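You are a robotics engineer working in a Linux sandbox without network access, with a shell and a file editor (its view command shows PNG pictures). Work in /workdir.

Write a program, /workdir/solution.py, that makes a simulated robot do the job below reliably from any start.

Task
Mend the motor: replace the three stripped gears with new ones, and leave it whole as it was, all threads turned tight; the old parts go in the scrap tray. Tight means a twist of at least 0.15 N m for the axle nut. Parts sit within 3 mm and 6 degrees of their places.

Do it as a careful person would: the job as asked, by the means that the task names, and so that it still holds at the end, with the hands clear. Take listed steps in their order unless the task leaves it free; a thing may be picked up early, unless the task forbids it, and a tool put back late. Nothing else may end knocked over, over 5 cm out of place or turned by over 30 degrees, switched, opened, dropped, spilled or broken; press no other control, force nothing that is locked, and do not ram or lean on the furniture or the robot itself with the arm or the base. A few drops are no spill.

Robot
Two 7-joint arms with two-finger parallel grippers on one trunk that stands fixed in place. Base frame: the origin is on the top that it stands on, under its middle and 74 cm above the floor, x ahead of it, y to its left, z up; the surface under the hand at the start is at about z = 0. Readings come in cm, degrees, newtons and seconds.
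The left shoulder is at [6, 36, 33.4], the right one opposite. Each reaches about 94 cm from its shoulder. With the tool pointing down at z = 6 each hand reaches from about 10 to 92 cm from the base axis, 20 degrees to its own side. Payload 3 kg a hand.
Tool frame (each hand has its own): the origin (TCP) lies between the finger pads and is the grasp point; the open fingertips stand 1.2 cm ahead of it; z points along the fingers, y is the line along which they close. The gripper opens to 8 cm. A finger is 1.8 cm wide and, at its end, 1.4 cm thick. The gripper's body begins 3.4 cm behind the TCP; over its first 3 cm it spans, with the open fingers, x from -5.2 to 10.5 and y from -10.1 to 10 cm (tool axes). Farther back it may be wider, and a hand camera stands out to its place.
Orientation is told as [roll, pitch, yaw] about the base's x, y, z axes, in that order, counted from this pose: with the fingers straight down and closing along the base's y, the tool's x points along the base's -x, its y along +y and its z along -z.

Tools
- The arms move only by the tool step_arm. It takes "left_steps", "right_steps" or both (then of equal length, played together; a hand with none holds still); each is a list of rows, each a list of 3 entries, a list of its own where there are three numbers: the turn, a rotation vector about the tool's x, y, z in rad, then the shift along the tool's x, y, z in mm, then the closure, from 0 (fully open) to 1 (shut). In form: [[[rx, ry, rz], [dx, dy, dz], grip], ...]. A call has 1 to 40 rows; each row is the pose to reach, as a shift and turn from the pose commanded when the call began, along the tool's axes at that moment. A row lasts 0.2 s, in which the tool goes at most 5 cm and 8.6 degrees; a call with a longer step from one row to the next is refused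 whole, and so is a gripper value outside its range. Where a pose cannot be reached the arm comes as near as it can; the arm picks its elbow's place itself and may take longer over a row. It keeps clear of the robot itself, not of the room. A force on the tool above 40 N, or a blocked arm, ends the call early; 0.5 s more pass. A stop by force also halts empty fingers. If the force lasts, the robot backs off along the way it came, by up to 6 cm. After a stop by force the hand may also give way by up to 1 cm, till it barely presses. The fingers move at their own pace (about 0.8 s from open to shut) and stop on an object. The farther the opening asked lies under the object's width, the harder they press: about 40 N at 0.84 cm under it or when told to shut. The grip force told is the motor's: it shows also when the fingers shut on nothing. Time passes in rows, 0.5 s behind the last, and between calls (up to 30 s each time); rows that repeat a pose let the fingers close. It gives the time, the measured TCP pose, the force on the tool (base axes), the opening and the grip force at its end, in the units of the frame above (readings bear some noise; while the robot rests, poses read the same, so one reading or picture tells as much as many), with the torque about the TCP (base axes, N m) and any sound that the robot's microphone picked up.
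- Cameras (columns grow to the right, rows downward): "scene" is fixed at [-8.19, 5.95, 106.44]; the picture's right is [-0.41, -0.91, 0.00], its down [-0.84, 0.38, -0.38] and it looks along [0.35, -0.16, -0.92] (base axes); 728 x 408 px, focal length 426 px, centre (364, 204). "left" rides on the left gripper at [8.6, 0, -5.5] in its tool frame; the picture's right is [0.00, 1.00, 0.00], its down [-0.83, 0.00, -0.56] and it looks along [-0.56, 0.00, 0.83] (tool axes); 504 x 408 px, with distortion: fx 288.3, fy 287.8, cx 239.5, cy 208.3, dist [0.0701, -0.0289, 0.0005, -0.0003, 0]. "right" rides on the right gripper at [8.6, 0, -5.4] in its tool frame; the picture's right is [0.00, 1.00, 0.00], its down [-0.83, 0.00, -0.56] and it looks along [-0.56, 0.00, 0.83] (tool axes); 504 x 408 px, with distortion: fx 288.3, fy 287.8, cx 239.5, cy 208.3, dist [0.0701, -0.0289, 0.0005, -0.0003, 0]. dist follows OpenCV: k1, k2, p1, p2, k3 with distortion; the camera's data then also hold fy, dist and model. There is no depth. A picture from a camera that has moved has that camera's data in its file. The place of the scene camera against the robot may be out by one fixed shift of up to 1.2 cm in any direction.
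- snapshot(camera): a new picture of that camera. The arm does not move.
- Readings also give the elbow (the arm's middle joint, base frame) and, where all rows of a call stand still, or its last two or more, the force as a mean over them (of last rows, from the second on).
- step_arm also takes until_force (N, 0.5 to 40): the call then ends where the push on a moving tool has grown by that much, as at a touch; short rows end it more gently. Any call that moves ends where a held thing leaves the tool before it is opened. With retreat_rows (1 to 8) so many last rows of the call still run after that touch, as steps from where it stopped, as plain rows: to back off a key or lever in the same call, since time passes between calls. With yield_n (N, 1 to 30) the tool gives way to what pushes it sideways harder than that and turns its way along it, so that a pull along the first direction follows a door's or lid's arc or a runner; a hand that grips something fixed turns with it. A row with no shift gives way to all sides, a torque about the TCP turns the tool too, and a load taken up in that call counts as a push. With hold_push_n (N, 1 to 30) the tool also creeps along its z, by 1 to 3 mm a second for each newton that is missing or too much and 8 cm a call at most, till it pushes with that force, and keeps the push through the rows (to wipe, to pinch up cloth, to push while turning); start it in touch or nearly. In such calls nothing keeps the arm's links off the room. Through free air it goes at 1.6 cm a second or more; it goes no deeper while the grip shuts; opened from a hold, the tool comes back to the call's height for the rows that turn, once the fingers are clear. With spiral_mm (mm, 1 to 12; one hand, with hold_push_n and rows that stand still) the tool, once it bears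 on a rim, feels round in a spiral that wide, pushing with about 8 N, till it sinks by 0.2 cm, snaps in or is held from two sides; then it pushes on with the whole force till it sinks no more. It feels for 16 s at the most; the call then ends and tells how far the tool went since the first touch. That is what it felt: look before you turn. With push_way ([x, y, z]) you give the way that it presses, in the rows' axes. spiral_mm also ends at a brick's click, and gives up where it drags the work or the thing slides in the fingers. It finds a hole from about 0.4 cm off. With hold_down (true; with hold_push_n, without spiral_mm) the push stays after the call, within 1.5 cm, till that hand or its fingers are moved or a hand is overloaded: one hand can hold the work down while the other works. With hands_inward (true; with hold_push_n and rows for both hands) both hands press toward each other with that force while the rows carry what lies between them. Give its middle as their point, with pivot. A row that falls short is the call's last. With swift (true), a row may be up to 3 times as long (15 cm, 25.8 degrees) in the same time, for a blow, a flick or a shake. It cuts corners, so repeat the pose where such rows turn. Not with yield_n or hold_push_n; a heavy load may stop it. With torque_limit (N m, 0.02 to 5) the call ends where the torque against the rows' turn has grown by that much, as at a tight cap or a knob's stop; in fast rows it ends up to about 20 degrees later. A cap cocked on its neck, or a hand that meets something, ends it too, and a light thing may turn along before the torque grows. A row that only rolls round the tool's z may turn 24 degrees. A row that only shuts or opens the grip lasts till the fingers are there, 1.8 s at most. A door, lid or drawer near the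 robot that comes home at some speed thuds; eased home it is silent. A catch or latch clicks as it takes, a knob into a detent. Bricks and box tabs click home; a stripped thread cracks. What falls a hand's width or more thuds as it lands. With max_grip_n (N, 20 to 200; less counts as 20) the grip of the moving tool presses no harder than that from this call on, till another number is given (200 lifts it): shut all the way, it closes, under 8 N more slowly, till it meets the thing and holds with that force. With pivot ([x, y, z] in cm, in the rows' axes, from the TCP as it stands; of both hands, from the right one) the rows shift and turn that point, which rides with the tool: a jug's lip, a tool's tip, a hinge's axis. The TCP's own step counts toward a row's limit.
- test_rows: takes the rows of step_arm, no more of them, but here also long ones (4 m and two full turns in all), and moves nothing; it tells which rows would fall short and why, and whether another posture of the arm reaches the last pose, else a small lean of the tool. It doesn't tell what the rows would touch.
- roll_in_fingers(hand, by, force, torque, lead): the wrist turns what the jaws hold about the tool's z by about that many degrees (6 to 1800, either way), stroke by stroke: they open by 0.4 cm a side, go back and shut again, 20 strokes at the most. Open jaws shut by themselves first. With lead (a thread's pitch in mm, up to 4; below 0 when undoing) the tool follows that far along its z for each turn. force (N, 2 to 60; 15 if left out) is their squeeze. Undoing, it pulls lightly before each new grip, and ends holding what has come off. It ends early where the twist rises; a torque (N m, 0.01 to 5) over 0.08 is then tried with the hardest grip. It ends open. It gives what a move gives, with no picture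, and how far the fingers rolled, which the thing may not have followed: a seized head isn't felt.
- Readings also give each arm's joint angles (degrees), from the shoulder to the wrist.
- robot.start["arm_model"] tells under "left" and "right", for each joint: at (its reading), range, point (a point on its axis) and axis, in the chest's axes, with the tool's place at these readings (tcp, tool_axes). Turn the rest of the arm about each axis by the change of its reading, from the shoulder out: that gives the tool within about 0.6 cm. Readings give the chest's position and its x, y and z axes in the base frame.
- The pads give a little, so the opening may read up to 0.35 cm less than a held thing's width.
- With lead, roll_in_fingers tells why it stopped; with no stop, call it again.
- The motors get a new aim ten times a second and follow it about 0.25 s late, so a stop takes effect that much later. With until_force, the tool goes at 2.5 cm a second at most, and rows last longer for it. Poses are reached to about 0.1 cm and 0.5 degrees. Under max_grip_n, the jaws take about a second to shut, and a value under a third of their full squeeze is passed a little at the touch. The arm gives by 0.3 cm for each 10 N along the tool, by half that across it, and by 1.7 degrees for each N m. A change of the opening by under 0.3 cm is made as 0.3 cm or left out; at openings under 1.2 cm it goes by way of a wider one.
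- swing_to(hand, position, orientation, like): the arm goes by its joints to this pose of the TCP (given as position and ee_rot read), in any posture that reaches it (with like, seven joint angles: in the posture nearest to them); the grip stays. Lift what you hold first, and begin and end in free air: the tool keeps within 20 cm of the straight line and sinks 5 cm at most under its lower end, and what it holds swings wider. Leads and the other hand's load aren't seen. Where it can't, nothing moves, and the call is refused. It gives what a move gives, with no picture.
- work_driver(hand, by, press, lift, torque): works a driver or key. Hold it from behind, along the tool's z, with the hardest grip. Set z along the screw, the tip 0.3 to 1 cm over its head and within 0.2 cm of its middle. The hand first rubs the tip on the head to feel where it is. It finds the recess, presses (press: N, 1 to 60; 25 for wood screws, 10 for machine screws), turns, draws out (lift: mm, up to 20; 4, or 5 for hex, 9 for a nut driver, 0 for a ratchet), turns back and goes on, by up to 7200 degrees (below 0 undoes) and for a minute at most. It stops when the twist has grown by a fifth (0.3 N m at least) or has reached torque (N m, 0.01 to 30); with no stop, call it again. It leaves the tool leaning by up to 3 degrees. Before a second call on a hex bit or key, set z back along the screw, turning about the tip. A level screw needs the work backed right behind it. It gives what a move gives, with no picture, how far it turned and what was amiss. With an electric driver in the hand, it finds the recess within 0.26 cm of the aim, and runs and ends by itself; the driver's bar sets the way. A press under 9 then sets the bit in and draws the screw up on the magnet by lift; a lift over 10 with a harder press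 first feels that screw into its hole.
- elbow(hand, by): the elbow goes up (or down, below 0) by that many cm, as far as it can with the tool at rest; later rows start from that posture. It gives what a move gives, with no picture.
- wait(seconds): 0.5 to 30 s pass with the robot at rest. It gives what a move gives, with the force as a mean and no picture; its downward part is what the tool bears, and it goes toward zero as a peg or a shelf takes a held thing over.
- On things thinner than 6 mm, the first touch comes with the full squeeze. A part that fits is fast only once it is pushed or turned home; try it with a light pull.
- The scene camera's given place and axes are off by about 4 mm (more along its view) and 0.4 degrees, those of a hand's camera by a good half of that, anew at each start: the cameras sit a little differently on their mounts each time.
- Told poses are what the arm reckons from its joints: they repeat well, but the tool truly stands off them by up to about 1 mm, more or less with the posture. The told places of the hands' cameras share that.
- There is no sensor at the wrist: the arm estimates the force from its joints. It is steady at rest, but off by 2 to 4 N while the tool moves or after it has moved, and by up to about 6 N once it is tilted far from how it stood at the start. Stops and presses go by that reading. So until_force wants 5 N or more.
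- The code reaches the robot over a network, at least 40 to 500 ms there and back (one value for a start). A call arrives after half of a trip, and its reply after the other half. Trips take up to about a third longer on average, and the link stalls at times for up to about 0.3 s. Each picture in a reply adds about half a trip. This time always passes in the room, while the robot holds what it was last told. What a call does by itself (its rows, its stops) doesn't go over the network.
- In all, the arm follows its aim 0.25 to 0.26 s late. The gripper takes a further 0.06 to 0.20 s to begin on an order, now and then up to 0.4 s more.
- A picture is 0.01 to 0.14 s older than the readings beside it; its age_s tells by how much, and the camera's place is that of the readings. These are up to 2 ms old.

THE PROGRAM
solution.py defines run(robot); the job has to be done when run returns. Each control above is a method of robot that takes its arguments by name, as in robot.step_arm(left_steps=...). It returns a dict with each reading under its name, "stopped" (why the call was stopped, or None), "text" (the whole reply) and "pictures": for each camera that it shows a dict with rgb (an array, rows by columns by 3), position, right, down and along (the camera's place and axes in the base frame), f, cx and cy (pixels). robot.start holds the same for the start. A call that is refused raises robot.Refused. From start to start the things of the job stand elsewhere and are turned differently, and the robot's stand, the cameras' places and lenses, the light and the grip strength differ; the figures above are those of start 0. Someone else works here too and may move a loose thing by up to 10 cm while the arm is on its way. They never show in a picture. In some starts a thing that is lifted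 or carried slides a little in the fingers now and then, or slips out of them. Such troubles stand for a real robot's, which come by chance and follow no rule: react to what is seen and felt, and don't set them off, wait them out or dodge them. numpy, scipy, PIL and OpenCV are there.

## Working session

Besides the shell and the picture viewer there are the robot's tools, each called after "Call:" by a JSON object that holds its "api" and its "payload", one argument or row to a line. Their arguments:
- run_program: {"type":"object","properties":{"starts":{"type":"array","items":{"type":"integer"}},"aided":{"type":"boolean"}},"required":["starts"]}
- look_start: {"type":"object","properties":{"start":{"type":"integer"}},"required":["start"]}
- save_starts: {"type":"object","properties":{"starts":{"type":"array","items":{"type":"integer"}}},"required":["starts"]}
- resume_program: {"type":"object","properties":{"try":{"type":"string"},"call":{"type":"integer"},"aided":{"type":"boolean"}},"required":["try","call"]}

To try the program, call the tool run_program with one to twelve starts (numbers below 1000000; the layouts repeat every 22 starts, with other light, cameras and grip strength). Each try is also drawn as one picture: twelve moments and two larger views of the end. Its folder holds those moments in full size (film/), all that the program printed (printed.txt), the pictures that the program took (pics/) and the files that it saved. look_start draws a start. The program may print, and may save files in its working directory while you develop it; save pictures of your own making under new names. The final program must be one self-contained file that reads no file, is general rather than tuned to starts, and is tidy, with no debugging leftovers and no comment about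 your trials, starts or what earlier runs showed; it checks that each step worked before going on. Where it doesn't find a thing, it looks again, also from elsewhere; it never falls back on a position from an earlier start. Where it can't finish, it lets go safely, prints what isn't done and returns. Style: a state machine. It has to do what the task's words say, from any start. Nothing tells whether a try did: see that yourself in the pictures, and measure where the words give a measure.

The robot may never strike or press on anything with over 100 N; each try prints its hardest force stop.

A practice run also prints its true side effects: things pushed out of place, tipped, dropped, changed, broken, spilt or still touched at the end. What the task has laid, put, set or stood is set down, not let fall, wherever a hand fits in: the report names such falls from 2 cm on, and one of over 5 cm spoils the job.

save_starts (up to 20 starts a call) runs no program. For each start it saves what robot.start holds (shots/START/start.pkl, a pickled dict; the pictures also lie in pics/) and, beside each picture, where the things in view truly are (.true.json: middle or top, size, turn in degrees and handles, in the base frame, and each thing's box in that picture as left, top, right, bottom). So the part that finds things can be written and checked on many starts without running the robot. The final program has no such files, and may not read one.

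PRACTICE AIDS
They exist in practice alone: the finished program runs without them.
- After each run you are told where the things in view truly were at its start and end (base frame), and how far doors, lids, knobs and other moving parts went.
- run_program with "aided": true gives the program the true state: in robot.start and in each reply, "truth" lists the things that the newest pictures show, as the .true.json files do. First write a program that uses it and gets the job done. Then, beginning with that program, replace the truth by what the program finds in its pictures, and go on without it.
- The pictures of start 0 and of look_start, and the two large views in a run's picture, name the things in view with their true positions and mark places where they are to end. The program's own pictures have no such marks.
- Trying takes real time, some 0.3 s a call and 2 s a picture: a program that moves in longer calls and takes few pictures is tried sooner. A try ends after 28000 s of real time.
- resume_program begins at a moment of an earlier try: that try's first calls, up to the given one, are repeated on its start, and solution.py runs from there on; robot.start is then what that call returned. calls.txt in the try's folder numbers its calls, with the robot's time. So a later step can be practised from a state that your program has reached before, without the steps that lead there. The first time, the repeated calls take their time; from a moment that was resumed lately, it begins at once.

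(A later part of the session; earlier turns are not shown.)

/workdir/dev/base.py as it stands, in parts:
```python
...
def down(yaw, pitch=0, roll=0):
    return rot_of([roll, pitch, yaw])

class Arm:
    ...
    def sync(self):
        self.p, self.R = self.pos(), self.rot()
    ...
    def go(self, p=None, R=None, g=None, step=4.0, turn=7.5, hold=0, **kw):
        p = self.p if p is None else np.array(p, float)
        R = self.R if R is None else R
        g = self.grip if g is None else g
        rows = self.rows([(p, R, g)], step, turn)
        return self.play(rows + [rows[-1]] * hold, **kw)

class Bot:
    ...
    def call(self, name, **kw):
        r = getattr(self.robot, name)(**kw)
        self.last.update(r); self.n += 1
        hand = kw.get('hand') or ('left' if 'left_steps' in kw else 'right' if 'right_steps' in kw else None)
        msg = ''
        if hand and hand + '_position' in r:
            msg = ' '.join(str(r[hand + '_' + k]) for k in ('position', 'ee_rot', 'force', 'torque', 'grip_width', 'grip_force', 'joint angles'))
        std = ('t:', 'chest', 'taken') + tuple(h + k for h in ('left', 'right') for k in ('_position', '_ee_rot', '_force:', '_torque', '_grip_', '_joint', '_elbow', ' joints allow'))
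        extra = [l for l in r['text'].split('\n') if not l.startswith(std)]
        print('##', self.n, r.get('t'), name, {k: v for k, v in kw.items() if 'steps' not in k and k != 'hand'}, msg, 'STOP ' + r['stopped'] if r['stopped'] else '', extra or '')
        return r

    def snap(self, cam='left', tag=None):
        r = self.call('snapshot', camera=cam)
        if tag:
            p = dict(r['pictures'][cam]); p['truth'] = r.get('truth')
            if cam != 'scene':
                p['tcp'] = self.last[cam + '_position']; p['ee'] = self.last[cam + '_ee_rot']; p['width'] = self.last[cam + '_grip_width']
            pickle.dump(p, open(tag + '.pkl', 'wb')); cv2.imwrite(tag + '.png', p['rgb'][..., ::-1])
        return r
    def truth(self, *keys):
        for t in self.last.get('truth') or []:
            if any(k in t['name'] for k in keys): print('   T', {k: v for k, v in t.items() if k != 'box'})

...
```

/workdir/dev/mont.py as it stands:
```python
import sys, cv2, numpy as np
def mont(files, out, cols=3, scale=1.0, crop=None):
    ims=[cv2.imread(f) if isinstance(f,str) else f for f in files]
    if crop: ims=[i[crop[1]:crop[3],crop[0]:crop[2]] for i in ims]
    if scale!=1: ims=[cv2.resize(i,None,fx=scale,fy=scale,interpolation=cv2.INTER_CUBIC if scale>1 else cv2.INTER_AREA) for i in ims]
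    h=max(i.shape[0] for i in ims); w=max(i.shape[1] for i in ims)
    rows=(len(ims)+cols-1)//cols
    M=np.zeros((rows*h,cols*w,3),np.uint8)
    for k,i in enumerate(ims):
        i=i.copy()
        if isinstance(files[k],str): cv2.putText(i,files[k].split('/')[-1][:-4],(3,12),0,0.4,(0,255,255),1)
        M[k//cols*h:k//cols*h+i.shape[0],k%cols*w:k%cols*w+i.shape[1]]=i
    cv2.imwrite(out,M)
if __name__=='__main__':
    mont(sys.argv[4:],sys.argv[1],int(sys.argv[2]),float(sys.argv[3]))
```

```bash
cd /workdir; cut -c1-330 runs/013_start4/printed.txt | head -40; python dev/mont.py v/a.png 4 1 runs/013_start4/p?.png runs/013_start4/q?.png
```

```text
## 1 317.4 step_arm {} [18.06, 1.98, 22.03] [0.1, 0.1, 179.7] [1.2, 1.3, -1.1] [-0.14, 0.23, 0.13] 7.99 0.0 [35.5, -27.6, 38.0, 159.7, 23.6, 45.1, -127.3]  
## 2 320.9 step_arm {} [18.01, 1.97, 22.01] [-0.1, 0.1, -89.8] [2.8, 0.8, -1.5] [-0.04, 0.48, 0.06] 7.99 0.0 [19.4, -35.9, 55.0, 158.2, 38.1, 51.3, -47.4]  
## 3 324.1 step_arm {} [18.03, 1.95, 22.0] [0.2, -0.1, 0.5] [1.3, 0.4, -1.0] [0.06, 0.19, -0.19] 3.6 0.0 [6.9, -50.3, 66.9, 156.3, 52.8, 62.4, 32.1]  
[[-0.76604444  0.         -0.64278761]
 [ 0.          1.          0.        ]
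 [ 0.64278761  0.         -0.76604444]]
## 4 326.1 step_arm {} [15.04, 1.96, 19.97] [0.4, 40.2, 0.1] [2.1, 0.1, -0.1] [-0.15, 0.27, 0.03] 3.6 0.0 [-7.4, -19.3, 66.4, 148.7, 50.1, 77.6, 25.0]  
## 5 None snapshot {'camera': 'left'}   
## 6 327.6 step_arm {} [15.09, 1.94, 14.1] [0.2, 40.3, 0.3] [1.1, -1.1, -0.2] [-0.2, 0.17, -0.12] 3.6 0.1 [-16.8, 3.7, 77.4, 151.5, 38.3, 56.1, 31.6]  
## 7 None snapshot {'camera': 'left'}   
## 8 332.2 step_arm {'until_force': 6} [15.12, 2.01, 11.55] [0.1, 40.1, 0.4] [0.8, 0.1, -0.3] [-0.04, 0.05, -0.07] 3.6 0.0 [-10.1, 14.0, 69.4, 152.3, 29.5, 47.6, 36.6]  
## 9 None snapshot {'camera': 'left'}   
   T {'name': 'retaining plate', 'centre': [14.1, 2.0, 10.3], 'size': [7.6, 6.9, 1.4], 'yaw': -90.0, 'tilt': 0, 'foot_top_z': [9.6, 11.0]}
## 10 333.8 step_arm {} [15.13, 2.02, 11.54] [0.1, 40.1, 0.4] [0.8, 0.2, 0.0] [-0.04, 0.02, -0.07] 2.84 38.9 [-10.1, 14.0, 69.5, 152.3, 29.6, 47.5, 36.6]  ['left_mean force: [0.77, 0.15, 0.09]', 'right_mean force: [-0.46, -0.16, 1.55]']
## 11 None snapshot {'camera': 'left'}   
   T {'name': 'retaining plate', 'centre': [14.1, 2.0, 10.3], 'size': [7.6, 6.9, 1.4], 'yaw': -90.0, 'tilt': 0, 'foot_top_z': [9.6, 11.0]}
## 12 335.8 step_arm {} [15.17, 2.0, 13.52] [0.1, 40.1, 0.4] [0.5, 0.7, 0.3] [-0.02, -0.05, -0.05] 2.84 39.3 [-15.5, 6.4, 75.8, 151.8, 36.0, 53.7, 33.0]  
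## 13 None snapshot {'camera': 'left'}   
   T {'name': 'retaining plate', 'centre': [14.2, 2.0, 12.3], 'size': [7.6, 6.9, 1.4], 'yaw': -90.0, 'tilt': 0, 'foot_top_z': [11.6, 13.0]}
## 14 338.4 step_arm {} [15.14, 2.01, 20.5] [0.1, 40.1, 0.3] [1.1, 2.0, -1.1] [-0.35, 0.04, 0.19] 2.84 38.7 [-7.0, -21.1, 65.5, 148.8, 50.9, 79.0, 24.7]  
## 15 None snapshot {'camera': 'left'}   
   T {'name': 'retaining plate', 'centre': [14.1, 2.0, 19.2], 'size': [7.6, 6.9, 1.4], 'yaw': -90.0, 'tilt': 0, 'foot_top_z': [18.5, 19.9]}
   T {'name': 'stripped gear', 'centre': [11.6, 2.0, 8.9], 'size': [4.3, 4.3, 1.2], 'yaw': -180.0, 'tilt': 0, 'foot_top_z': [8.3, 9.5]}
   T {'name': 'stripped gear', 'centre': [16.7, -0.9, 8.9], 'size': [4.3, 4.3, 1.2], 'yaw': -60.0, 'tilt': 0, 'foot_top_z': [8.3, 9.5]}
   T {'name': 'stripped gear', 'centre': [16.7, 4.9, 8.9], 'size': [4.3, 4.3, 1.2], 'yaw': 60.0, 'tilt': 0, 'foot_top_z': [8.3, 9.5]}
## 16 340.2 step_arm {} [27.05, 1.99, 20.03] [0.1, 40.1, 0.3] [0.1, -2.4, -2.7] [0.12, 0.11, -0.23] 2.84 38.2 [-21.1, 7.2, 67.7, 137.0, 23.5, 70.4, 34.3]  
## 17 341.8 step_arm {} [27.03, 2.06, 3.94] [0.1, 40.1, 0.4] [0.5, -0.6, -0.6] [-0.11, 0.07, -0.15] 2.84 38.5 [-2.5, 36.8, 46.0, 136.7, 1.8, 46.6, 43.0]  ['the left wrist leant on something, up to 7 N']
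## 18 None snapshot {'camera': 'left'}   
   T {'name': 'retaining plate', 'centre': [26.0, 2.0, 2.7], 'size': [7.6, 6.9, 1.4], 'yaw': -90.0, 'tilt': 0, 'foot_top_z': [2.0, 3.4]}
## 19 346.2 step_arm {'until_force': 6} [26.98, 1.96, 1.95] [0.1, 40.1, 0.4] [-1.8, 0.6, -0.1] [-0.13, -0.1, 0.19] 2.84 39.0 [-0.2, 39.8, 43.3, 135.6, 0.3, 44.6, 43.2] STOP stopped in row 16 (left hand): the force on the tool changed by as much as was asked; the commanded pose now lies on the row's line, as far along as the tool
## 20 None snapshot {'camera': 'left'}   
   T {'name': 'retaining plate', 'centre': [26.0, 2.0, 0.7], 'size': [7.6, 6.9, 1.4], 'yaw': -90.0, 'tilt': 0, 'foot_top_z': [0.0, 1.4]}
## 21 348.3 step_arm {} [26.98, 1.96, 1.94] [0.1, 40.1, 0.4] [-1.7, 0.7, -0.5] [-0.16, -0.1, 0.19] 3.64 0.0 [-0.2, 39.8, 43.3, 135.6, 0.3, 44.6, 43.2]  ['left_mean force: [-1.74, 0.8, -0.46]', 'right_mean force: [1.07, -0.56, 2.9]']
## 22 349.4 step_arm {} [27.01, 2.11, 7.95] [0.2, 39.9, 0.5] [0.6, 0.2, -1.4] [-0.19, 0.16, 0.12] 3.64 0.1 [-6.4, 30.2, 51.1, 138.3, 6.3, 51.0, 41.8]  
## 23 None snapshot {'camera': 'left'}   
   T {'name': 'retaining plate', 'centre': [26.0, 2.0, 0.7], 'size': [7.6, 6.9, 1.4], 'yaw': -90.0, 'tilt': 0, 'foot_top_z': [0.0, 1.4]}
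## 24 351.2 step_arm {} [27.04, 2.08, 19.98] [0.0, 39.8, 0.3] [-0.3, -1.3, -1.0] [-0.07, -0.02, -0.12] 3.64 0.1 [-20.4, 6.6, 66.9, 137.2, 24.0, 70.3, 33.9]  
## 25 353.1 step_arm {} [24.02, 2.07, 20.0] [0.2, 0.2, -0.1] [2.0, -0.6, -0.9] [0.25, 0.21, -0.01] 3.64 0.0 [-2.7, -36.4, 69.0, 154.3, 45.6, 51.0, 28.9]  
## 26 None snapshot {'camera': 'left'}   
## 27 356.7 step_arm {} [20.02, 2.08, 19.99] [-0.1, 0.0, -90.2] [-0.8, 1.8, -0.7] [-0.19, 0.06, 0.01] 3.64 0.0 [18.2, -28.6, 54.0, 158.8, 33.9, 44.2, -47.3]  
```

View /workdir/v/a.png

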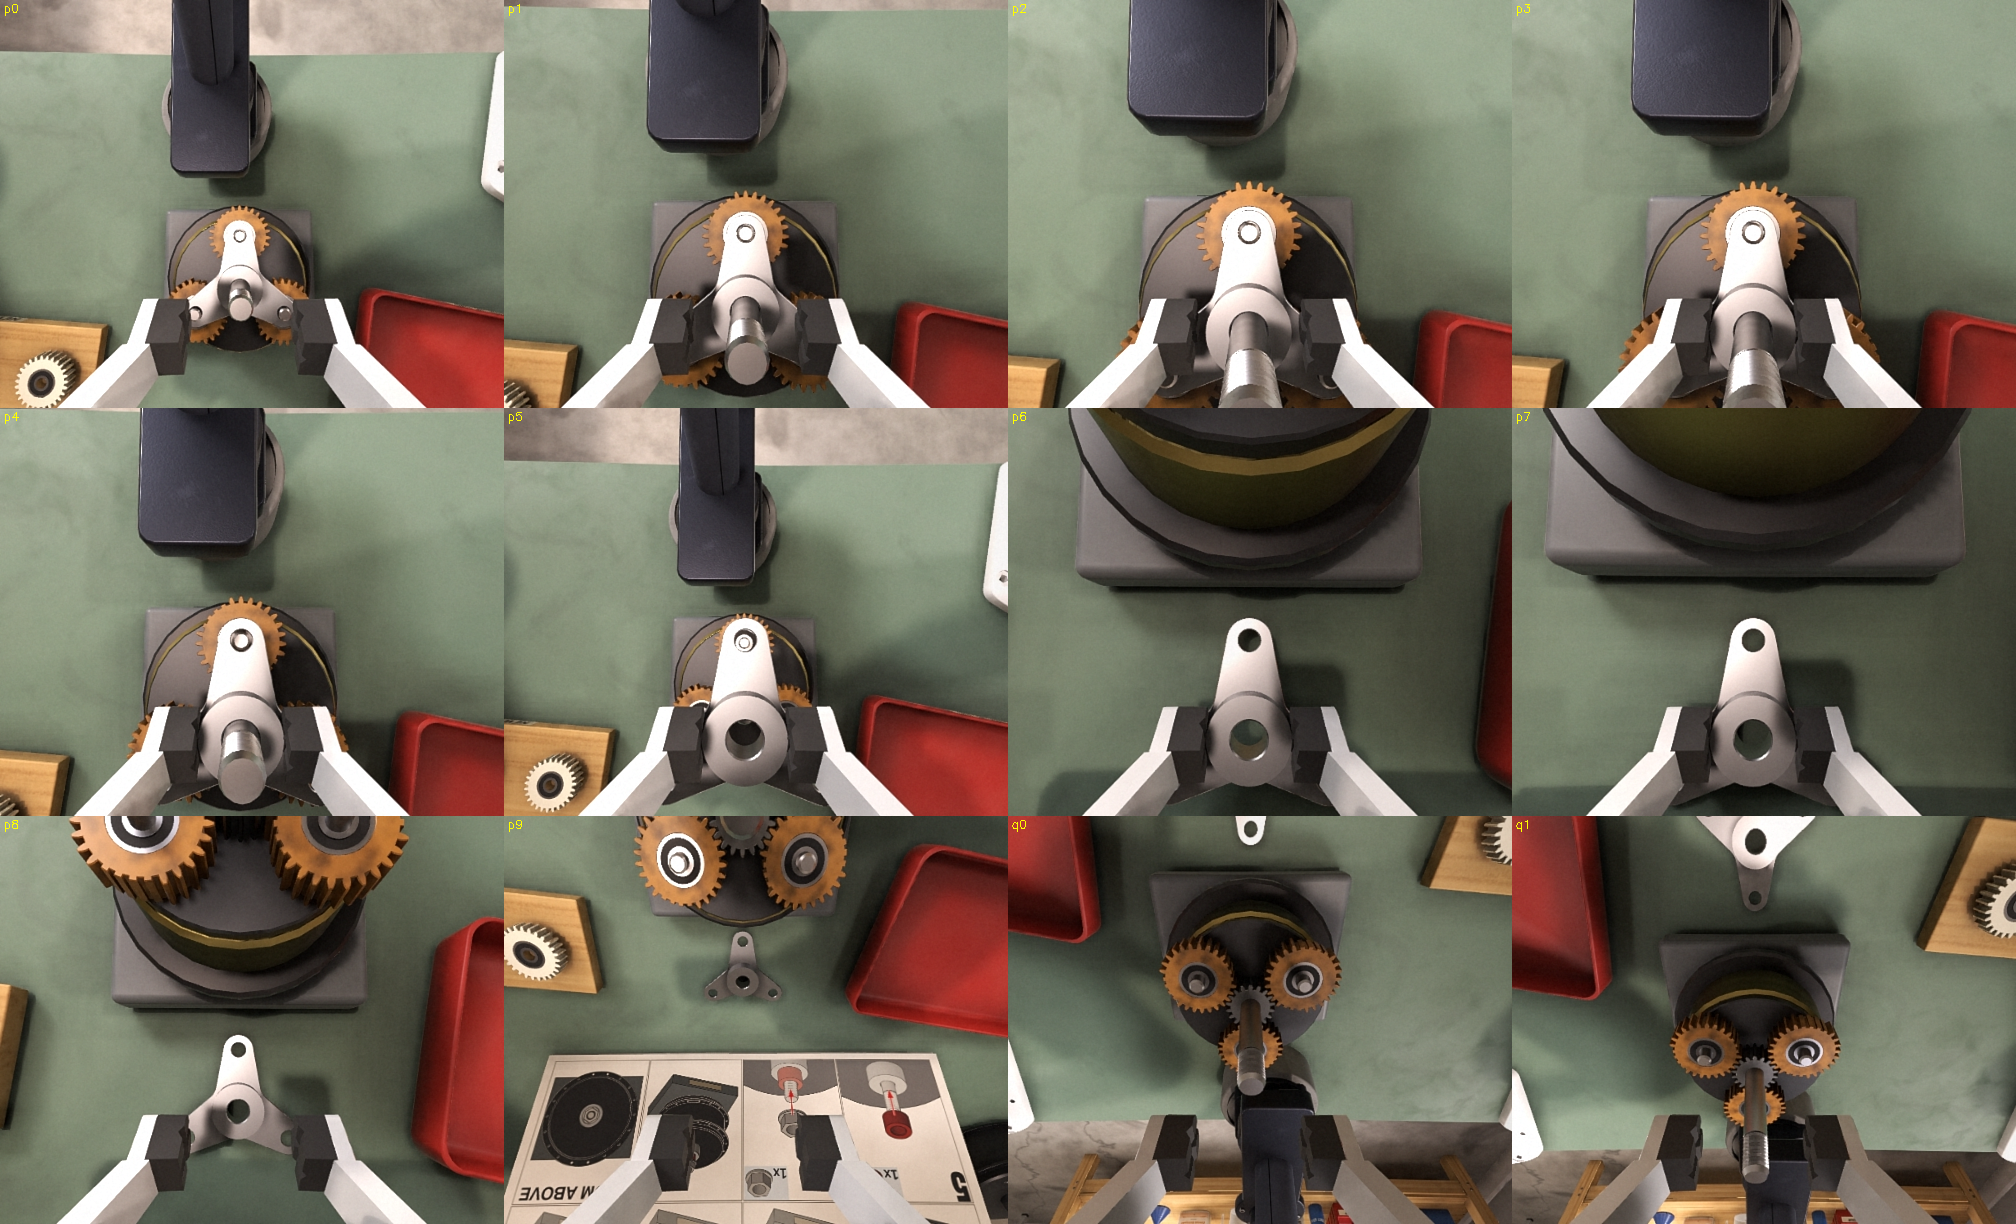

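```bash
cd /workdir; tail -3 runs/013_start4/calls.txt; cat > solution.py <<'E'
import sys; sys.path.insert(0,'/workdir/dev')
from base import *
def run(robot):
    b=Bot(robot); L=b.L; L.grip=0.55
    c=np.array([15,2,0.]); p=c+[-3.375,0,0]
    def T(tag):
        b.snap('left',tag); b.truth('stripped')
    L.go(p+[0,0,19],down(-180),g=0.33); T('g0')
    L.go(p+[0,0,12],step=1); T('g1')
    L.go(p+[0,0,9.7],step=0.15,until_force=6); T('g2')
    L.go(g=1.0); T('g3')
    L.go(p+[0,0,13],step=0.4); T('g4')
    for k,(d,yaw) in enumerate([((0,0),6.67),((0,0),3.3),((0,0.1),0),((0,0.2),0),((0,0.3),0)]):
        L.go(p+[d[0],d[1],12.5],down(-180+yaw))
        L.go(p+[d[0],d[1],9.6],step=0.1,until_force=6); T(f'h{k}')
        L.go(p+[d[0],d[1],12.5],step=0.4)
    T('g5')
E
```

```text
121 360.1 s snapshot
122 361.5 s step_arm
123 361.8 s snapshot
```

Call:
{"api": "resume_program", "payload": {
  "try": "013_start4",
  "call": 123,
  "aided": true
}}

```text
start 4: the program ran to its end; ended at 411 s after 32 calls; force stops 0; side effects: mot worn0 is still touched; picture: runs/014_start4/film.png
truly, at the start (base frame, cm): planet gear middle [23.6, -14.4, 2.9], turned -95.0 degrees; planet gear middle [22.9, -21.8, 2.9], turned -64.0 degrees; planet gear middle [22.2, -29.3, 2.9], turned -33.0 degrees; hub shell middle [15.0, 2.0, 9.0], turned -90.0 degrees; axle nut middle [15.0, 2.0, 14.9], turned -90.0 degrees; mot scrap top [24.6, 22.5, 0.4], turned -101.0 degrees; hub motor leaflet middle [44.0, 2.0, 13.3], turned -90.0 degrees
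truly, at the end (base frame, cm): planet gear middle [23.6, -14.4, 2.9], turned -95.0 degrees; planet gear middle [22.9, -21.8, 2.9], turned -64.0 degrees; planet gear middle [22.2, -29.3, 2.9], turned -33.0 degrees; retaining plate middle [26.0, 2.0, 0.7], turned -90.0 degrees; hub shell middle [54.2, 35.9, 4.0], turned -90.0 degrees; axle spacer middle [38.0, 33.9, 0.7], turned -90.0 degrees; axle nut middle [38.0, 40.0, 0.6], turned -91.0 degrees; stripped gear middle [11.5, 2.3, 11.7], turned -180.0 degrees; stripped gear middle [16.7, -0.9, 8.9], turned -60.0 degrees; stripped gear middle [16.7, 4.9, 8.9], turned 60.0 degrees; mot scrap top [24.6, 22.5, 0.4], turned -101.0 degrees; hub motor core middle [15.0, 2.0, 8.0], turned -90.0 degrees; scrap tray middle [24.6, 22.5, 1.5], turned -101.0 degrees; gear board middle [22.9, -21.8, 1.5], turned -95.0 degrees; hub motor leaflet middle [45.6, 1.9, 13.3], turned -90.0 degrees
["stopped in row 11 (left hand): the force on the tool changed by as much as was asked; the commanded pose now lies on the row's line, as far along as the tool got"]
## 26 None snapshot {'camera': 'left'}   
   T {'name': 'stripped gear', 'centre': [11.6, 2.2, 10.9], 'size': [4.3, 4.3, 1.2], 'yaw': -180.0, 'tilt': 0, 'foot_top_z': [10.3, 11.5]}
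   T {'name': 'stripped gear', 'centre': [16.7, -0.9, 8.9], 'size': [4.3, 4.3, 1.2], 'yaw': -60.0, 'tilt': 0, 'foot_top_z': [8.3, 9.5]}
   T {'name': 'stripped gear', 'centre': [16.7, 4.9, 8.9], 'size': [4.3, 4.3, 1.2], 'yaw': 60.0, 'tilt': 0, 'foot_top_z': [8.3, 9.5]}
## 27 404.8 step_arm {} [11.62, 2.26, 12.5] [0.0, 0.0, -179.8] [1.0, 0.0, -2.0] [0.09, 0.4, 0.08] 4.21 38.6 [37.0, -11.7, 49.6, 165.9, 22.9, 23.4, -115.0]  
## 28 405.8 step_arm {} [11.61, 2.26, 12.49] [0.0, 0.0, -179.8] [1.0, 0.1, -2.0] [0.07, 0.4, 0.08] 4.21 38.6 [37.0, -11.7, 49.6, 165.9, 22.8, 23.4, -115.0]  
## 29 408.9 step_arm {'until_force': 6} [11.68, 2.32, 11.67] [0.0, 0.0, -179.8] [-0.3, 0.4, -0.8] [0.08, 0.03, 0.12] 4.21 38.8 [35.3, -9.3, 50.6, 166.1, 20.4, 21.0, -113.4] STOP stopped in row 12 (left hand): the force on the tool changed by as much as was asked; the commanded pose now lies on the row's line, as far along as the tool got ["stopped in row 12 (left hand): the force on the tool changed by as much as was asked; the commanded pose now lies on the row's line, as far along as the tool got"]
## 30 None snapshot {'camera': 'left'}   
   T {'name': 'stripped gear', 'centre': [11.7, 2.3, 10.9], 'size': [4.3, 4.3, 1.2], 'yaw': -180.0, 'tilt': 0, 'foot_top_z': [10.3, 11.5]}
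   T {'name': 'stripped gear', 'centre': [16.7, -0.9, 8.9], 'size': [4.3, 4.3, 1.2], 'yaw': -60.0, 'tilt': 0, 'foot_top_z': [8.3, 9.5]}
   T {'name': 'stripped gear', 'centre': [16.7, 4.9, 8.9], 'size': [4.3, 4.3, 1.2], 'yaw': 60.0, 'tilt': 0, 'foot_top_z': [8.3, 9.5]}
## 31 410.7 step_arm {} [11.59, 2.32, 12.49] [0.0, 0.0, -179.7] [0.5, 0.6, -0.9] [0.02, 0.11, -0.12] 4.21 38.5 [37.2, -11.7, 49.4, 166.1, 22.9, 23.3, -114.9]  
## 32 None snapshot {'camera': 'left'}   
   T {'name': 'stripped gear', 'centre': [11.6, 2.3, 11.7], 'size': [4.3, 4.3, 1.2], 'yaw': -180.0, 'tilt': 0, 'foot_top_z': [11.1, 12.3]}
   T {'name': 'stripped gear', 'centre': [16.7, -0.9, 8.9], 'size': [4.3, 4.3, 1.2], 'yaw': -60.0, 'tilt': 0, 'foot_top_z': [8.3, 9.5]}
   T {'name': 'stripped gear', 'centre': [16.7, 4.9, 8.9], 'size': [4.3, 4.3, 1.2], 'yaw': 60.0, 'tilt': 0, 'foot_top_z': [8.3, 9.5]}
```

```bash
cd /workdir; python - <<'E'
import re
s=open('dev/base.py').read()
s=s.replace("""'STOP ' + r['stopped'] if r['stopped'] else '', extra or '')""","""'STOP ' + r['stopped'][:70] if r['stopped'] else '', [e for e in extra if not e.startswith(('stopped in','left_mean','right_mean'))] or '')""")
s=s.replace("""print('   T', {k: v for k, v in t.items() if k != 'box'})""","""print('   T', t['name'], t.get('centre', t.get('top')), t.get('yaw'), t.get('tilt'))""")
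open('dev/base.py','w').write(s)
E
grep -v "16.7, -0.9\|16.7, 4.9\|snapshot" runs/014_start4/printed.txt | cut -c1-220; python dev/mont.py v/a.png 4 1 runs/014_start4/g?.png runs/014_start4/h?.png
```

```text
## 1 363.1 step_arm {} [11.59, 1.97, 19.05] [0.1, 0.2, 180.0] [1.2, -0.3, -2.0] [0.18, 0.23, 0.09] 5.33 0.1 [44.4, -26.6, 41.7, 163.8, 27.4, 39.8, -118.8]  
   T {'name': 'stripped gear', 'centre': [11.6, 2.0, 8.9], 'size': [4.3, 4.3, 1.2], 'yaw': -180.0, 'tilt': 0, 'foot_top_z': [8.3, 9.5]}
## 3 365.6 step_arm {} [11.65, 1.91, 12.0] [0.0, 0.0, 179.9] [1.1, 1.4, -2.4] [0.05, 0.27, 0.15] 5.33 0.1 [37.0, -9.4, 48.7, 165.5, 19.3, 21.8, -112.8]  
   T {'name': 'stripped gear', 'centre': [11.6, 2.0, 8.9], 'size': [4.3, 4.3, 1.2], 'yaw': -180.0, 'tilt': 0, 'foot_top_z': [8.3, 9.5]}
## 5 370.0 step_arm {'until_force': 6} [11.63, 1.92, 9.68] [0.0, 0.0, 179.9] [0.2, -0.4, -1.6] [0.26, 0.12, 0.07] 5.33 0.0 [30.8, -2.1, 51.4, 165.7, 6.1, 15.6, -103.7]  
   T {'name': 'stripped gear', 'centre': [11.6, 2.0, 8.9], 'size': [4.3, 4.3, 1.2], 'yaw': -180.0, 'tilt': 0, 'foot_top_z': [8.3, 9.5]}
## 7 372.0 step_arm {} [11.63, 2.0, 9.69] [0.3, 0.0, 179.9] [2.5, 2.5, 0.0] [0.1, 0.35, 0.17] 4.21 38.6 [31.0, -2.2, 51.3, 166.0, 6.8, 15.2, -104.3]  ['left_mean force: [1.23, 2.01, 0.44]', 'right_mean force: [-0.14, 0.8
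   T {'name': 'stripped gear', 'centre': [11.6, 2.0, 8.9], 'size': [4.3, 4.3, 1.2], 'yaw': -180.0, 'tilt': 0, 'foot_top_z': [8.3, 9.5]}
## 9 375.0 step_arm {} [11.61, 1.91, 13.02] [0.0, 0.0, 179.9] [1.0, 0.3, -3.6] [0.02, 0.2, 0.17] 4.21 38.9 [36.3, -12.8, 50.4, 165.2, 23.8, 24.9, -115.9]  
   T {'name': 'stripped gear', 'centre': [11.6, 1.9, 12.3], 'size': [4.3, 4.3, 1.2], 'yaw': -180.0, 'tilt': 0, 'foot_top_z': [11.7, 12.9]}
## 11 376.5 step_arm {} [11.65, 1.93, 12.57] [-0.1, 0.0, -173.7] [0.8, 0.4, 0.6] [0.06, 0.07, -0.03] 4.21 38.4 [34.5, -11.7, 52.1, 165.3, 23.3, 23.8, -109.1]  
## 12 379.7 step_arm {'until_force': 6} [11.63, 1.98, 11.5] [-0.1, 0.0, -173.7] [3.3, 1.1, -0.8] [-0.01, 0.4, 0.12] 4.21 38.4 [32.1, -8.6, 53.7, 165.5, 19.8, 20.9, -106.8] STOP stopped in row 12 (left hand): the force on
   T {'name': 'stripped gear', 'centre': [11.6, 2.0, 10.7], 'size': [4.3, 4.3, 1.2], 'yaw': -174.0, 'tilt': 0, 'foot_top_z': [10.1, 11.3]}
## 14 381.5 step_arm {} [11.63, 1.97, 12.59] [-0.1, 0.0, -173.3] [1.0, 1.7, -0.3] [0.05, 0.22, -0.03] 4.21 38.3 [34.7, -11.8, 51.9, 165.3, 23.3, 23.8, -108.7]  
## 15 382.4 step_arm {} [11.66, 1.96, 12.57] [0.0, 0.0, -176.4] [2.5, 2.0, -1.5] [-0.03, 0.39, -0.09] 4.21 38.5 [35.2, -11.5, 51.2, 165.4, 22.8, 23.6, -111.6]  
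## 16 385.9 step_arm {'until_force': 6} [11.63, 2.01, 11.57] [-0.1, 0.0, -176.4] [1.1, -1.0, -1.9] [0.21, 0.27, 0.04] 4.21 38.7 [33.1, -8.6, 52.7, 165.6, 19.5, 20.8, -109.3] STOP stopped in row 14 (left hand): the force 
   T {'name': 'stripped gear', 'centre': [11.6, 2.0, 10.8], 'size': [4.3, 4.3, 1.2], 'yaw': -176.0, 'tilt': 0, 'foot_top_z': [10.2, 11.4]}
## 18 387.7 step_arm {} [11.66, 2.0, 12.45] [0.0, 0.0, -176.4] [0.4, 0.6, -0.8] [0.11, 0.27, 0.12] 4.21 38.9 [35.2, -11.3, 51.2, 165.4, 22.5, 23.3, -111.4]  
## 19 388.7 step_arm {} [11.63, 2.08, 12.43] [0.3, 0.0, -179.7] [2.1, 0.2, -1.3] [0.17, 0.43, 0.03] 4.21 38.5 [36.4, -11.3, 50.1, 165.8, 22.9, 22.8, -115.0]  
## 20 393.5 step_arm {'until_force': 6} [11.64, 2.0, 10.56] [0.3, 0.0, 179.8] [0.3, 2.1, -1.4] [-0.02, 0.09, 0.04] 4.21 39.1 [31.5, -5.4, 53.0, 166.0, 14.7, 17.6, -109.8]  
## 21 396.3 step_arm {'until_force': 6} [11.65, 2.0, 9.68] [0.3, 0.0, 179.8] [-0.2, 2.8, -1.7] [-0.29, 0.08, 0.17] 4.21 38.6 [28.5, -2.4, 54.1, 166.0, 7.5, 15.2, -104.9] STOP stopped in row 10 (left hand): the force on t
   T {'name': 'stripped gear', 'centre': [11.6, 2.0, 8.9], 'size': [4.3, 4.3, 1.2], 'yaw': 180.0, 'tilt': 0, 'foot_top_z': [8.3, 9.5]}
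## 23 399.1 step_arm {} [11.6, 2.13, 12.5] [0.3, 0.0, 179.8] [1.2, 0.9, -2.4] [0.18, 0.33, 0.13] 4.21 38.7 [36.9, -11.6, 49.7, 165.9, 23.1, 23.0, -115.5]  
## 24 400.0 step_arm {} [11.59, 2.24, 12.47] [0.0, 0.0, -179.8] [0.1, 2.0, -2.0] [-0.02, 0.14, 0.19] 4.21 38.5 [36.7, -11.6, 49.9, 165.9, 22.8, 23.3, -114.9]  
## 25 403.0 step_arm {'until_force': 6} [11.59, 2.23, 11.67] [0.0, 0.0, -179.8] [1.3, 1.6, -0.6] [-0.07, 0.21, 0.22] 4.21 38.5 [35.0, -9.2, 51.0, 166.0, 20.2, 21.0, -113.2] STOP stopped in row 11 (left hand): the force o
   T {'name': 'stripped gear', 'centre': [11.6, 2.2, 10.9], 'size': [4.3, 4.3, 1.2], 'yaw': -180.0, 'tilt': 0, 'foot_top_z': [10.3, 11.5]}
## 27 404.8 step_arm {} [11.62, 2.26, 12.5] [0.0, 0.0, -179.8] [1.0, 0.0, -2.0] [0.09, 0.4, 0.08] 4.21 38.6 [37.0, -11.7, 49.6, 165.9, 22.9, 23.4, -115.0]  
## 28 405.8 step_arm {} [11.61, 2.26, 12.49] [0.0, 0.0, -179.8] [1.0, 0.1, -2.0] [0.07, 0.4, 0.08] 4.21 38.6 [37.0, -11.7, 49.6, 165.9, 22.8, 23.4, -115.0]  
## 29 408.9 step_arm {'until_force': 6} [11.68, 2.32, 11.67] [0.0, 0.0, -179.8] [-0.3, 0.4, -0.8] [0.08, 0.03, 0.12] 4.21 38.8 [35.3, -9.3, 50.6, 166.1, 20.4, 21.0, -113.4] STOP stopped in row 12 (left hand): the force o
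   T {'name': 'stripped gear', 'centre': [11.7, 2.3, 10.9], 'size': [4.3, 4.3, 1.2], 'yaw': -180.0, 'tilt': 0, 'foot_top_z': [10.3, 11.5]}
## 31 410.7 step_arm {} [11.59, 2.32, 12.49] [0.0, 0.0, -179.7] [0.5, 0.6, -0.9] [0.02, 0.11, -0.12] 4.21 38.5 [37.2, -11.7, 49.4, 166.1, 22.9, 23.3, -114.9]  
   T {'name': 'stripped gear', 'centre': [11.6, 2.3, 11.7], 'size': [4.3, 4.3, 1.2], 'yaw': -180.0, 'tilt': 0, 'foot_top_z': [11.1, 12.3]}
```

View /workdir/v/a.png

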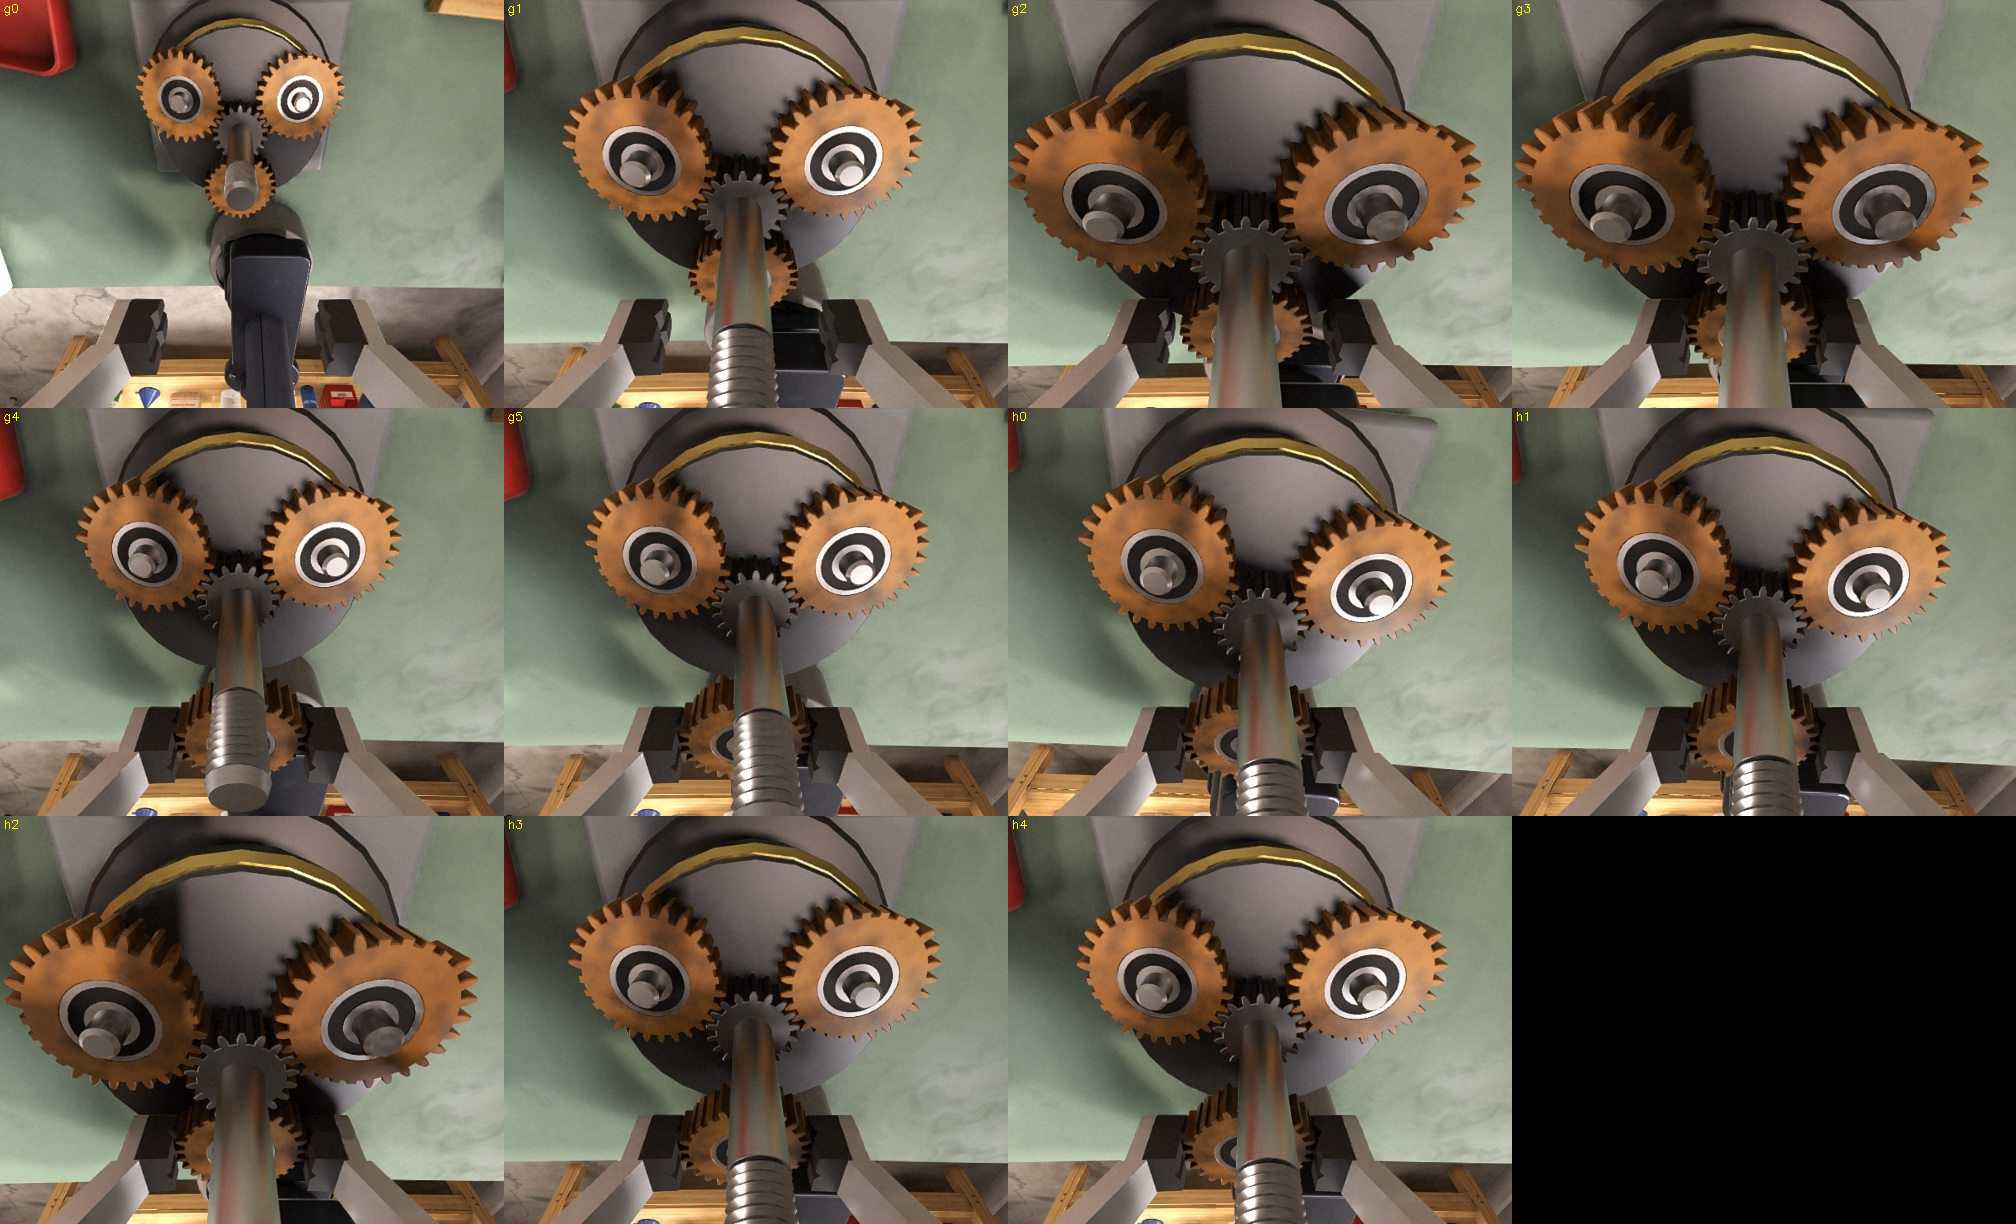

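```bash
cd /workdir; tail -1 runs/014_start4/calls.txt; cat > solution.py <<'E'
import sys; sys.path.insert(0,'/workdir/dev')
from base import *
def run(robot):
    b=Bot(robot); L=b.L; L.grip=1.0
    c=np.array([15,2,0.]); p=c+[-3.375,0,0]
    def T(tag):
        b.snap('left',tag); b.truth('stripped')
    for k,(d,yaw) in enumerate([((0,0),6.67),((0,0),3.3),((0,0),10),((0,0.25),0),((-0.25,0),0),((0.25,0),0)]):
        L.go(p+[d[0],d[1],12.5],down(-180+yaw))
        L.go(p+[d[0],d[1],11.9])
        r=L.go(hold=2,hold_push_n=10,spiral_mm=4); L.sync(); T(f'h{k}')
        L.go([L.p[0],L.p[1],12.5],step=0.4)
    T('g5')
E
```

```text
155 410.9 s snapshot
```

Call:
{"api": "resume_program", "payload": {
  "try": "014_start4",
  "call": 155,
  "aided": true
}}

```text
start 4: the program ran to its end; ended at 471 s after 31 calls; force stops 0; side effects: mot worn0 is still touched; picture: runs/015_start4/film.png
truly, at the start (base frame, cm): planet gear middle [23.6, -14.4, 2.9], turned -95.0 degrees; planet gear middle [22.9, -21.8, 2.9], turned -64.0 degrees; planet gear middle [22.2, -29.3, 2.9], turned -33.0 degrees; hub shell middle [15.0, 2.0, 9.0], turned -90.0 degrees; axle nut middle [15.0, 2.0, 14.9], turned -90.0 degrees; mot scrap top [24.6, 22.5, 0.4], turned -101.0 degrees; hub motor leaflet middle [44.0, 2.0, 13.3], turned -90.0 degrees
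truly, at the end (base frame, cm): planet gear middle [23.6, -14.4, 2.9], turned -95.0 degrees; planet gear middle [22.9, -21.8, 2.9], turned -64.0 degrees; planet gear middle [22.2, -29.3, 2.9], turned -33.0 degrees; hub shell middle [54.2, 35.9, 4.0], turned -90.0 degrees; axle spacer middle [38.0, 33.9, 0.7], turned -90.0 degrees; axle nut middle [38.0, 40.0, 0.6], turned -91.0 degrees; stripped gear middle [11.6, 2.0, 11.8], turned -180.0 degrees; stripped gear middle [16.7, -0.9, 8.9], turned -60.0 degrees; stripped gear middle [16.7, 4.9, 8.9], turned 60.0 degrees; mot scrap top [24.6, 22.5, 0.4], turned -101.0 degrees; hub motor core middle [15.0, 2.0, 8.0], turned -90.0 degrees; scrap tray middle [24.6, 22.5, 1.5], turned -101.0 degrees; gear board middle [22.9, -21.8, 1.5], turned -95.0 degrees; hub motor leaflet middle [45.6, 1.9, 13.3], turned -90.0 degrees
uch: [0.06, -0.17, -1.19]']
## 19 None snapshot {'camera': 'left'}   
   T stripped gear [11.6, 2.0, 9.7] -180.0 3
   T stripped gear [16.7, -0.9, 8.9] -60.0 0
   T stripped gear [16.7, 4.9, 8.9] 60.0 0
## 20 450.8 step_arm {} [11.62, 2.03, 12.57] [0.1, 0.0, -179.9] [0.1, 0.4, 0.6] [0.06, 0.2, 0.1] 4.21 38.2 [38.5, -11.2, 47.6, 165.7, 21.2, 23.2, -114.0]  
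## 21 451.8 step_arm {} [11.4, 2.04, 12.55] [0.1, 0.0, -180.0] [0.6, -0.6, -1.4] [0.19, 0.32, 0.13] 4.21 38.5 [38.7, -11.2, 47.8, 165.7, 21.3, 23.2, -113.8]  
## 22 452.7 step_arm {} [11.32, 1.92, 11.98] [0.0, 0.0, -179.9] [0.4, 1.8, -2.3] [-0.13, 0.25, 0.19] 4.21 38.6 [37.5, -9.4, 48.7, 165.7, 19.4, 21.7, -112.3]  
## 23 458.0 step_arm {'hold_push_n': 10, 'spiral_mm': 4} [11.66, 2.0, 10.51] [0.0, -0.2, -180.0] [1.5, -1.3, 1.7] [0.58, 0.3, 0.1] 4.21 39.0 [33.9, -4.9, 50.0, 165.8, 13.0, 17.7, -108.5] STOP stopped in row 3 (left hand): it sank and bears again, or is held from ['the left tool went since the first touch: [0.34, 0.06, -1.1]']
## 24 None snapshot {'camera': 'left'}   
   T stripped gear [11.6, 2.0, 9.8] -180.0 3
   T stripped gear [16.7, -0.9, 8.9] -60.0 0
   T stripped gear [16.7, 4.9, 8.9] 60.0 0
## 25 460.2 step_arm {} [11.62, 1.99, 12.47] [0.1, 0.0, -180.0] [-0.1, 1.5, -2.4] [0.05, 0.2, 0.11] 4.21 38.6 [38.6, -10.7, 47.4, 165.6, 20.7, 22.9, -113.6]  
## 26 461.1 step_arm {} [11.84, 1.98, 12.47] [0.1, 0.0, -180.0] [0.9, 2.9, -2.6] [-0.09, 0.27, 0.12] 4.21 37.9 [38.4, -10.7, 47.2, 165.6, 20.5, 23.0, -113.9]  
## 27 462.1 step_arm {} [11.86, 1.99, 11.94] [0.1, 0.0, -179.9] [0.8, 3.1, -1.1] [-0.16, 0.13, 0.16] 4.21 38.7 [37.3, -9.2, 47.9, 165.7, 18.9, 21.5, -112.7]  
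## 28 468.1 step_arm {'hold_push_n': 10, 'spiral_mm': 4} [11.66, 2.01, 9.62] [0.1, -0.9, -180.0] [1.5, -0.3, 0.4] [0.06, 0.02, 0.15] 4.21 38.4 [32.0, -1.9, 50.3, 165.8, 8.8, 15.7, -106.2] STOP stopped in row 3 (left hand): it sank and bears again, or is held from ['the left tool went since the first touch: [-0.16, 0.04, -2.03]']
## 29 None snapshot {'camera': 'left'}   
   T stripped gear [11.6, 2.0, 8.9] -180.0 0
   T stripped gear [16.7, -0.9, 8.9] -60.0 0
   T stripped gear [16.7, 4.9, 8.9] 60.0 0
## 30 470.9 step_arm {} [11.67, 2.04, 12.48] [0.1, -1.0, -180.0] [1.2, 0.2, -0.7] [0.09, 0.29, 0.14] 4.21 38.2 [38.6, -10.8, 47.2, 165.5, 22.6, 23.6, -115.7]  
## 31 None snapshot {'camera': 'left'}   
   T stripped gear [11.6, 2.0, 11.8] -180.0 0
   T stripped gear [16.7, -0.9, 8.9] -60.0 0
   T stripped gear [16.7, 4.9, 8.9] 60.0 0
```

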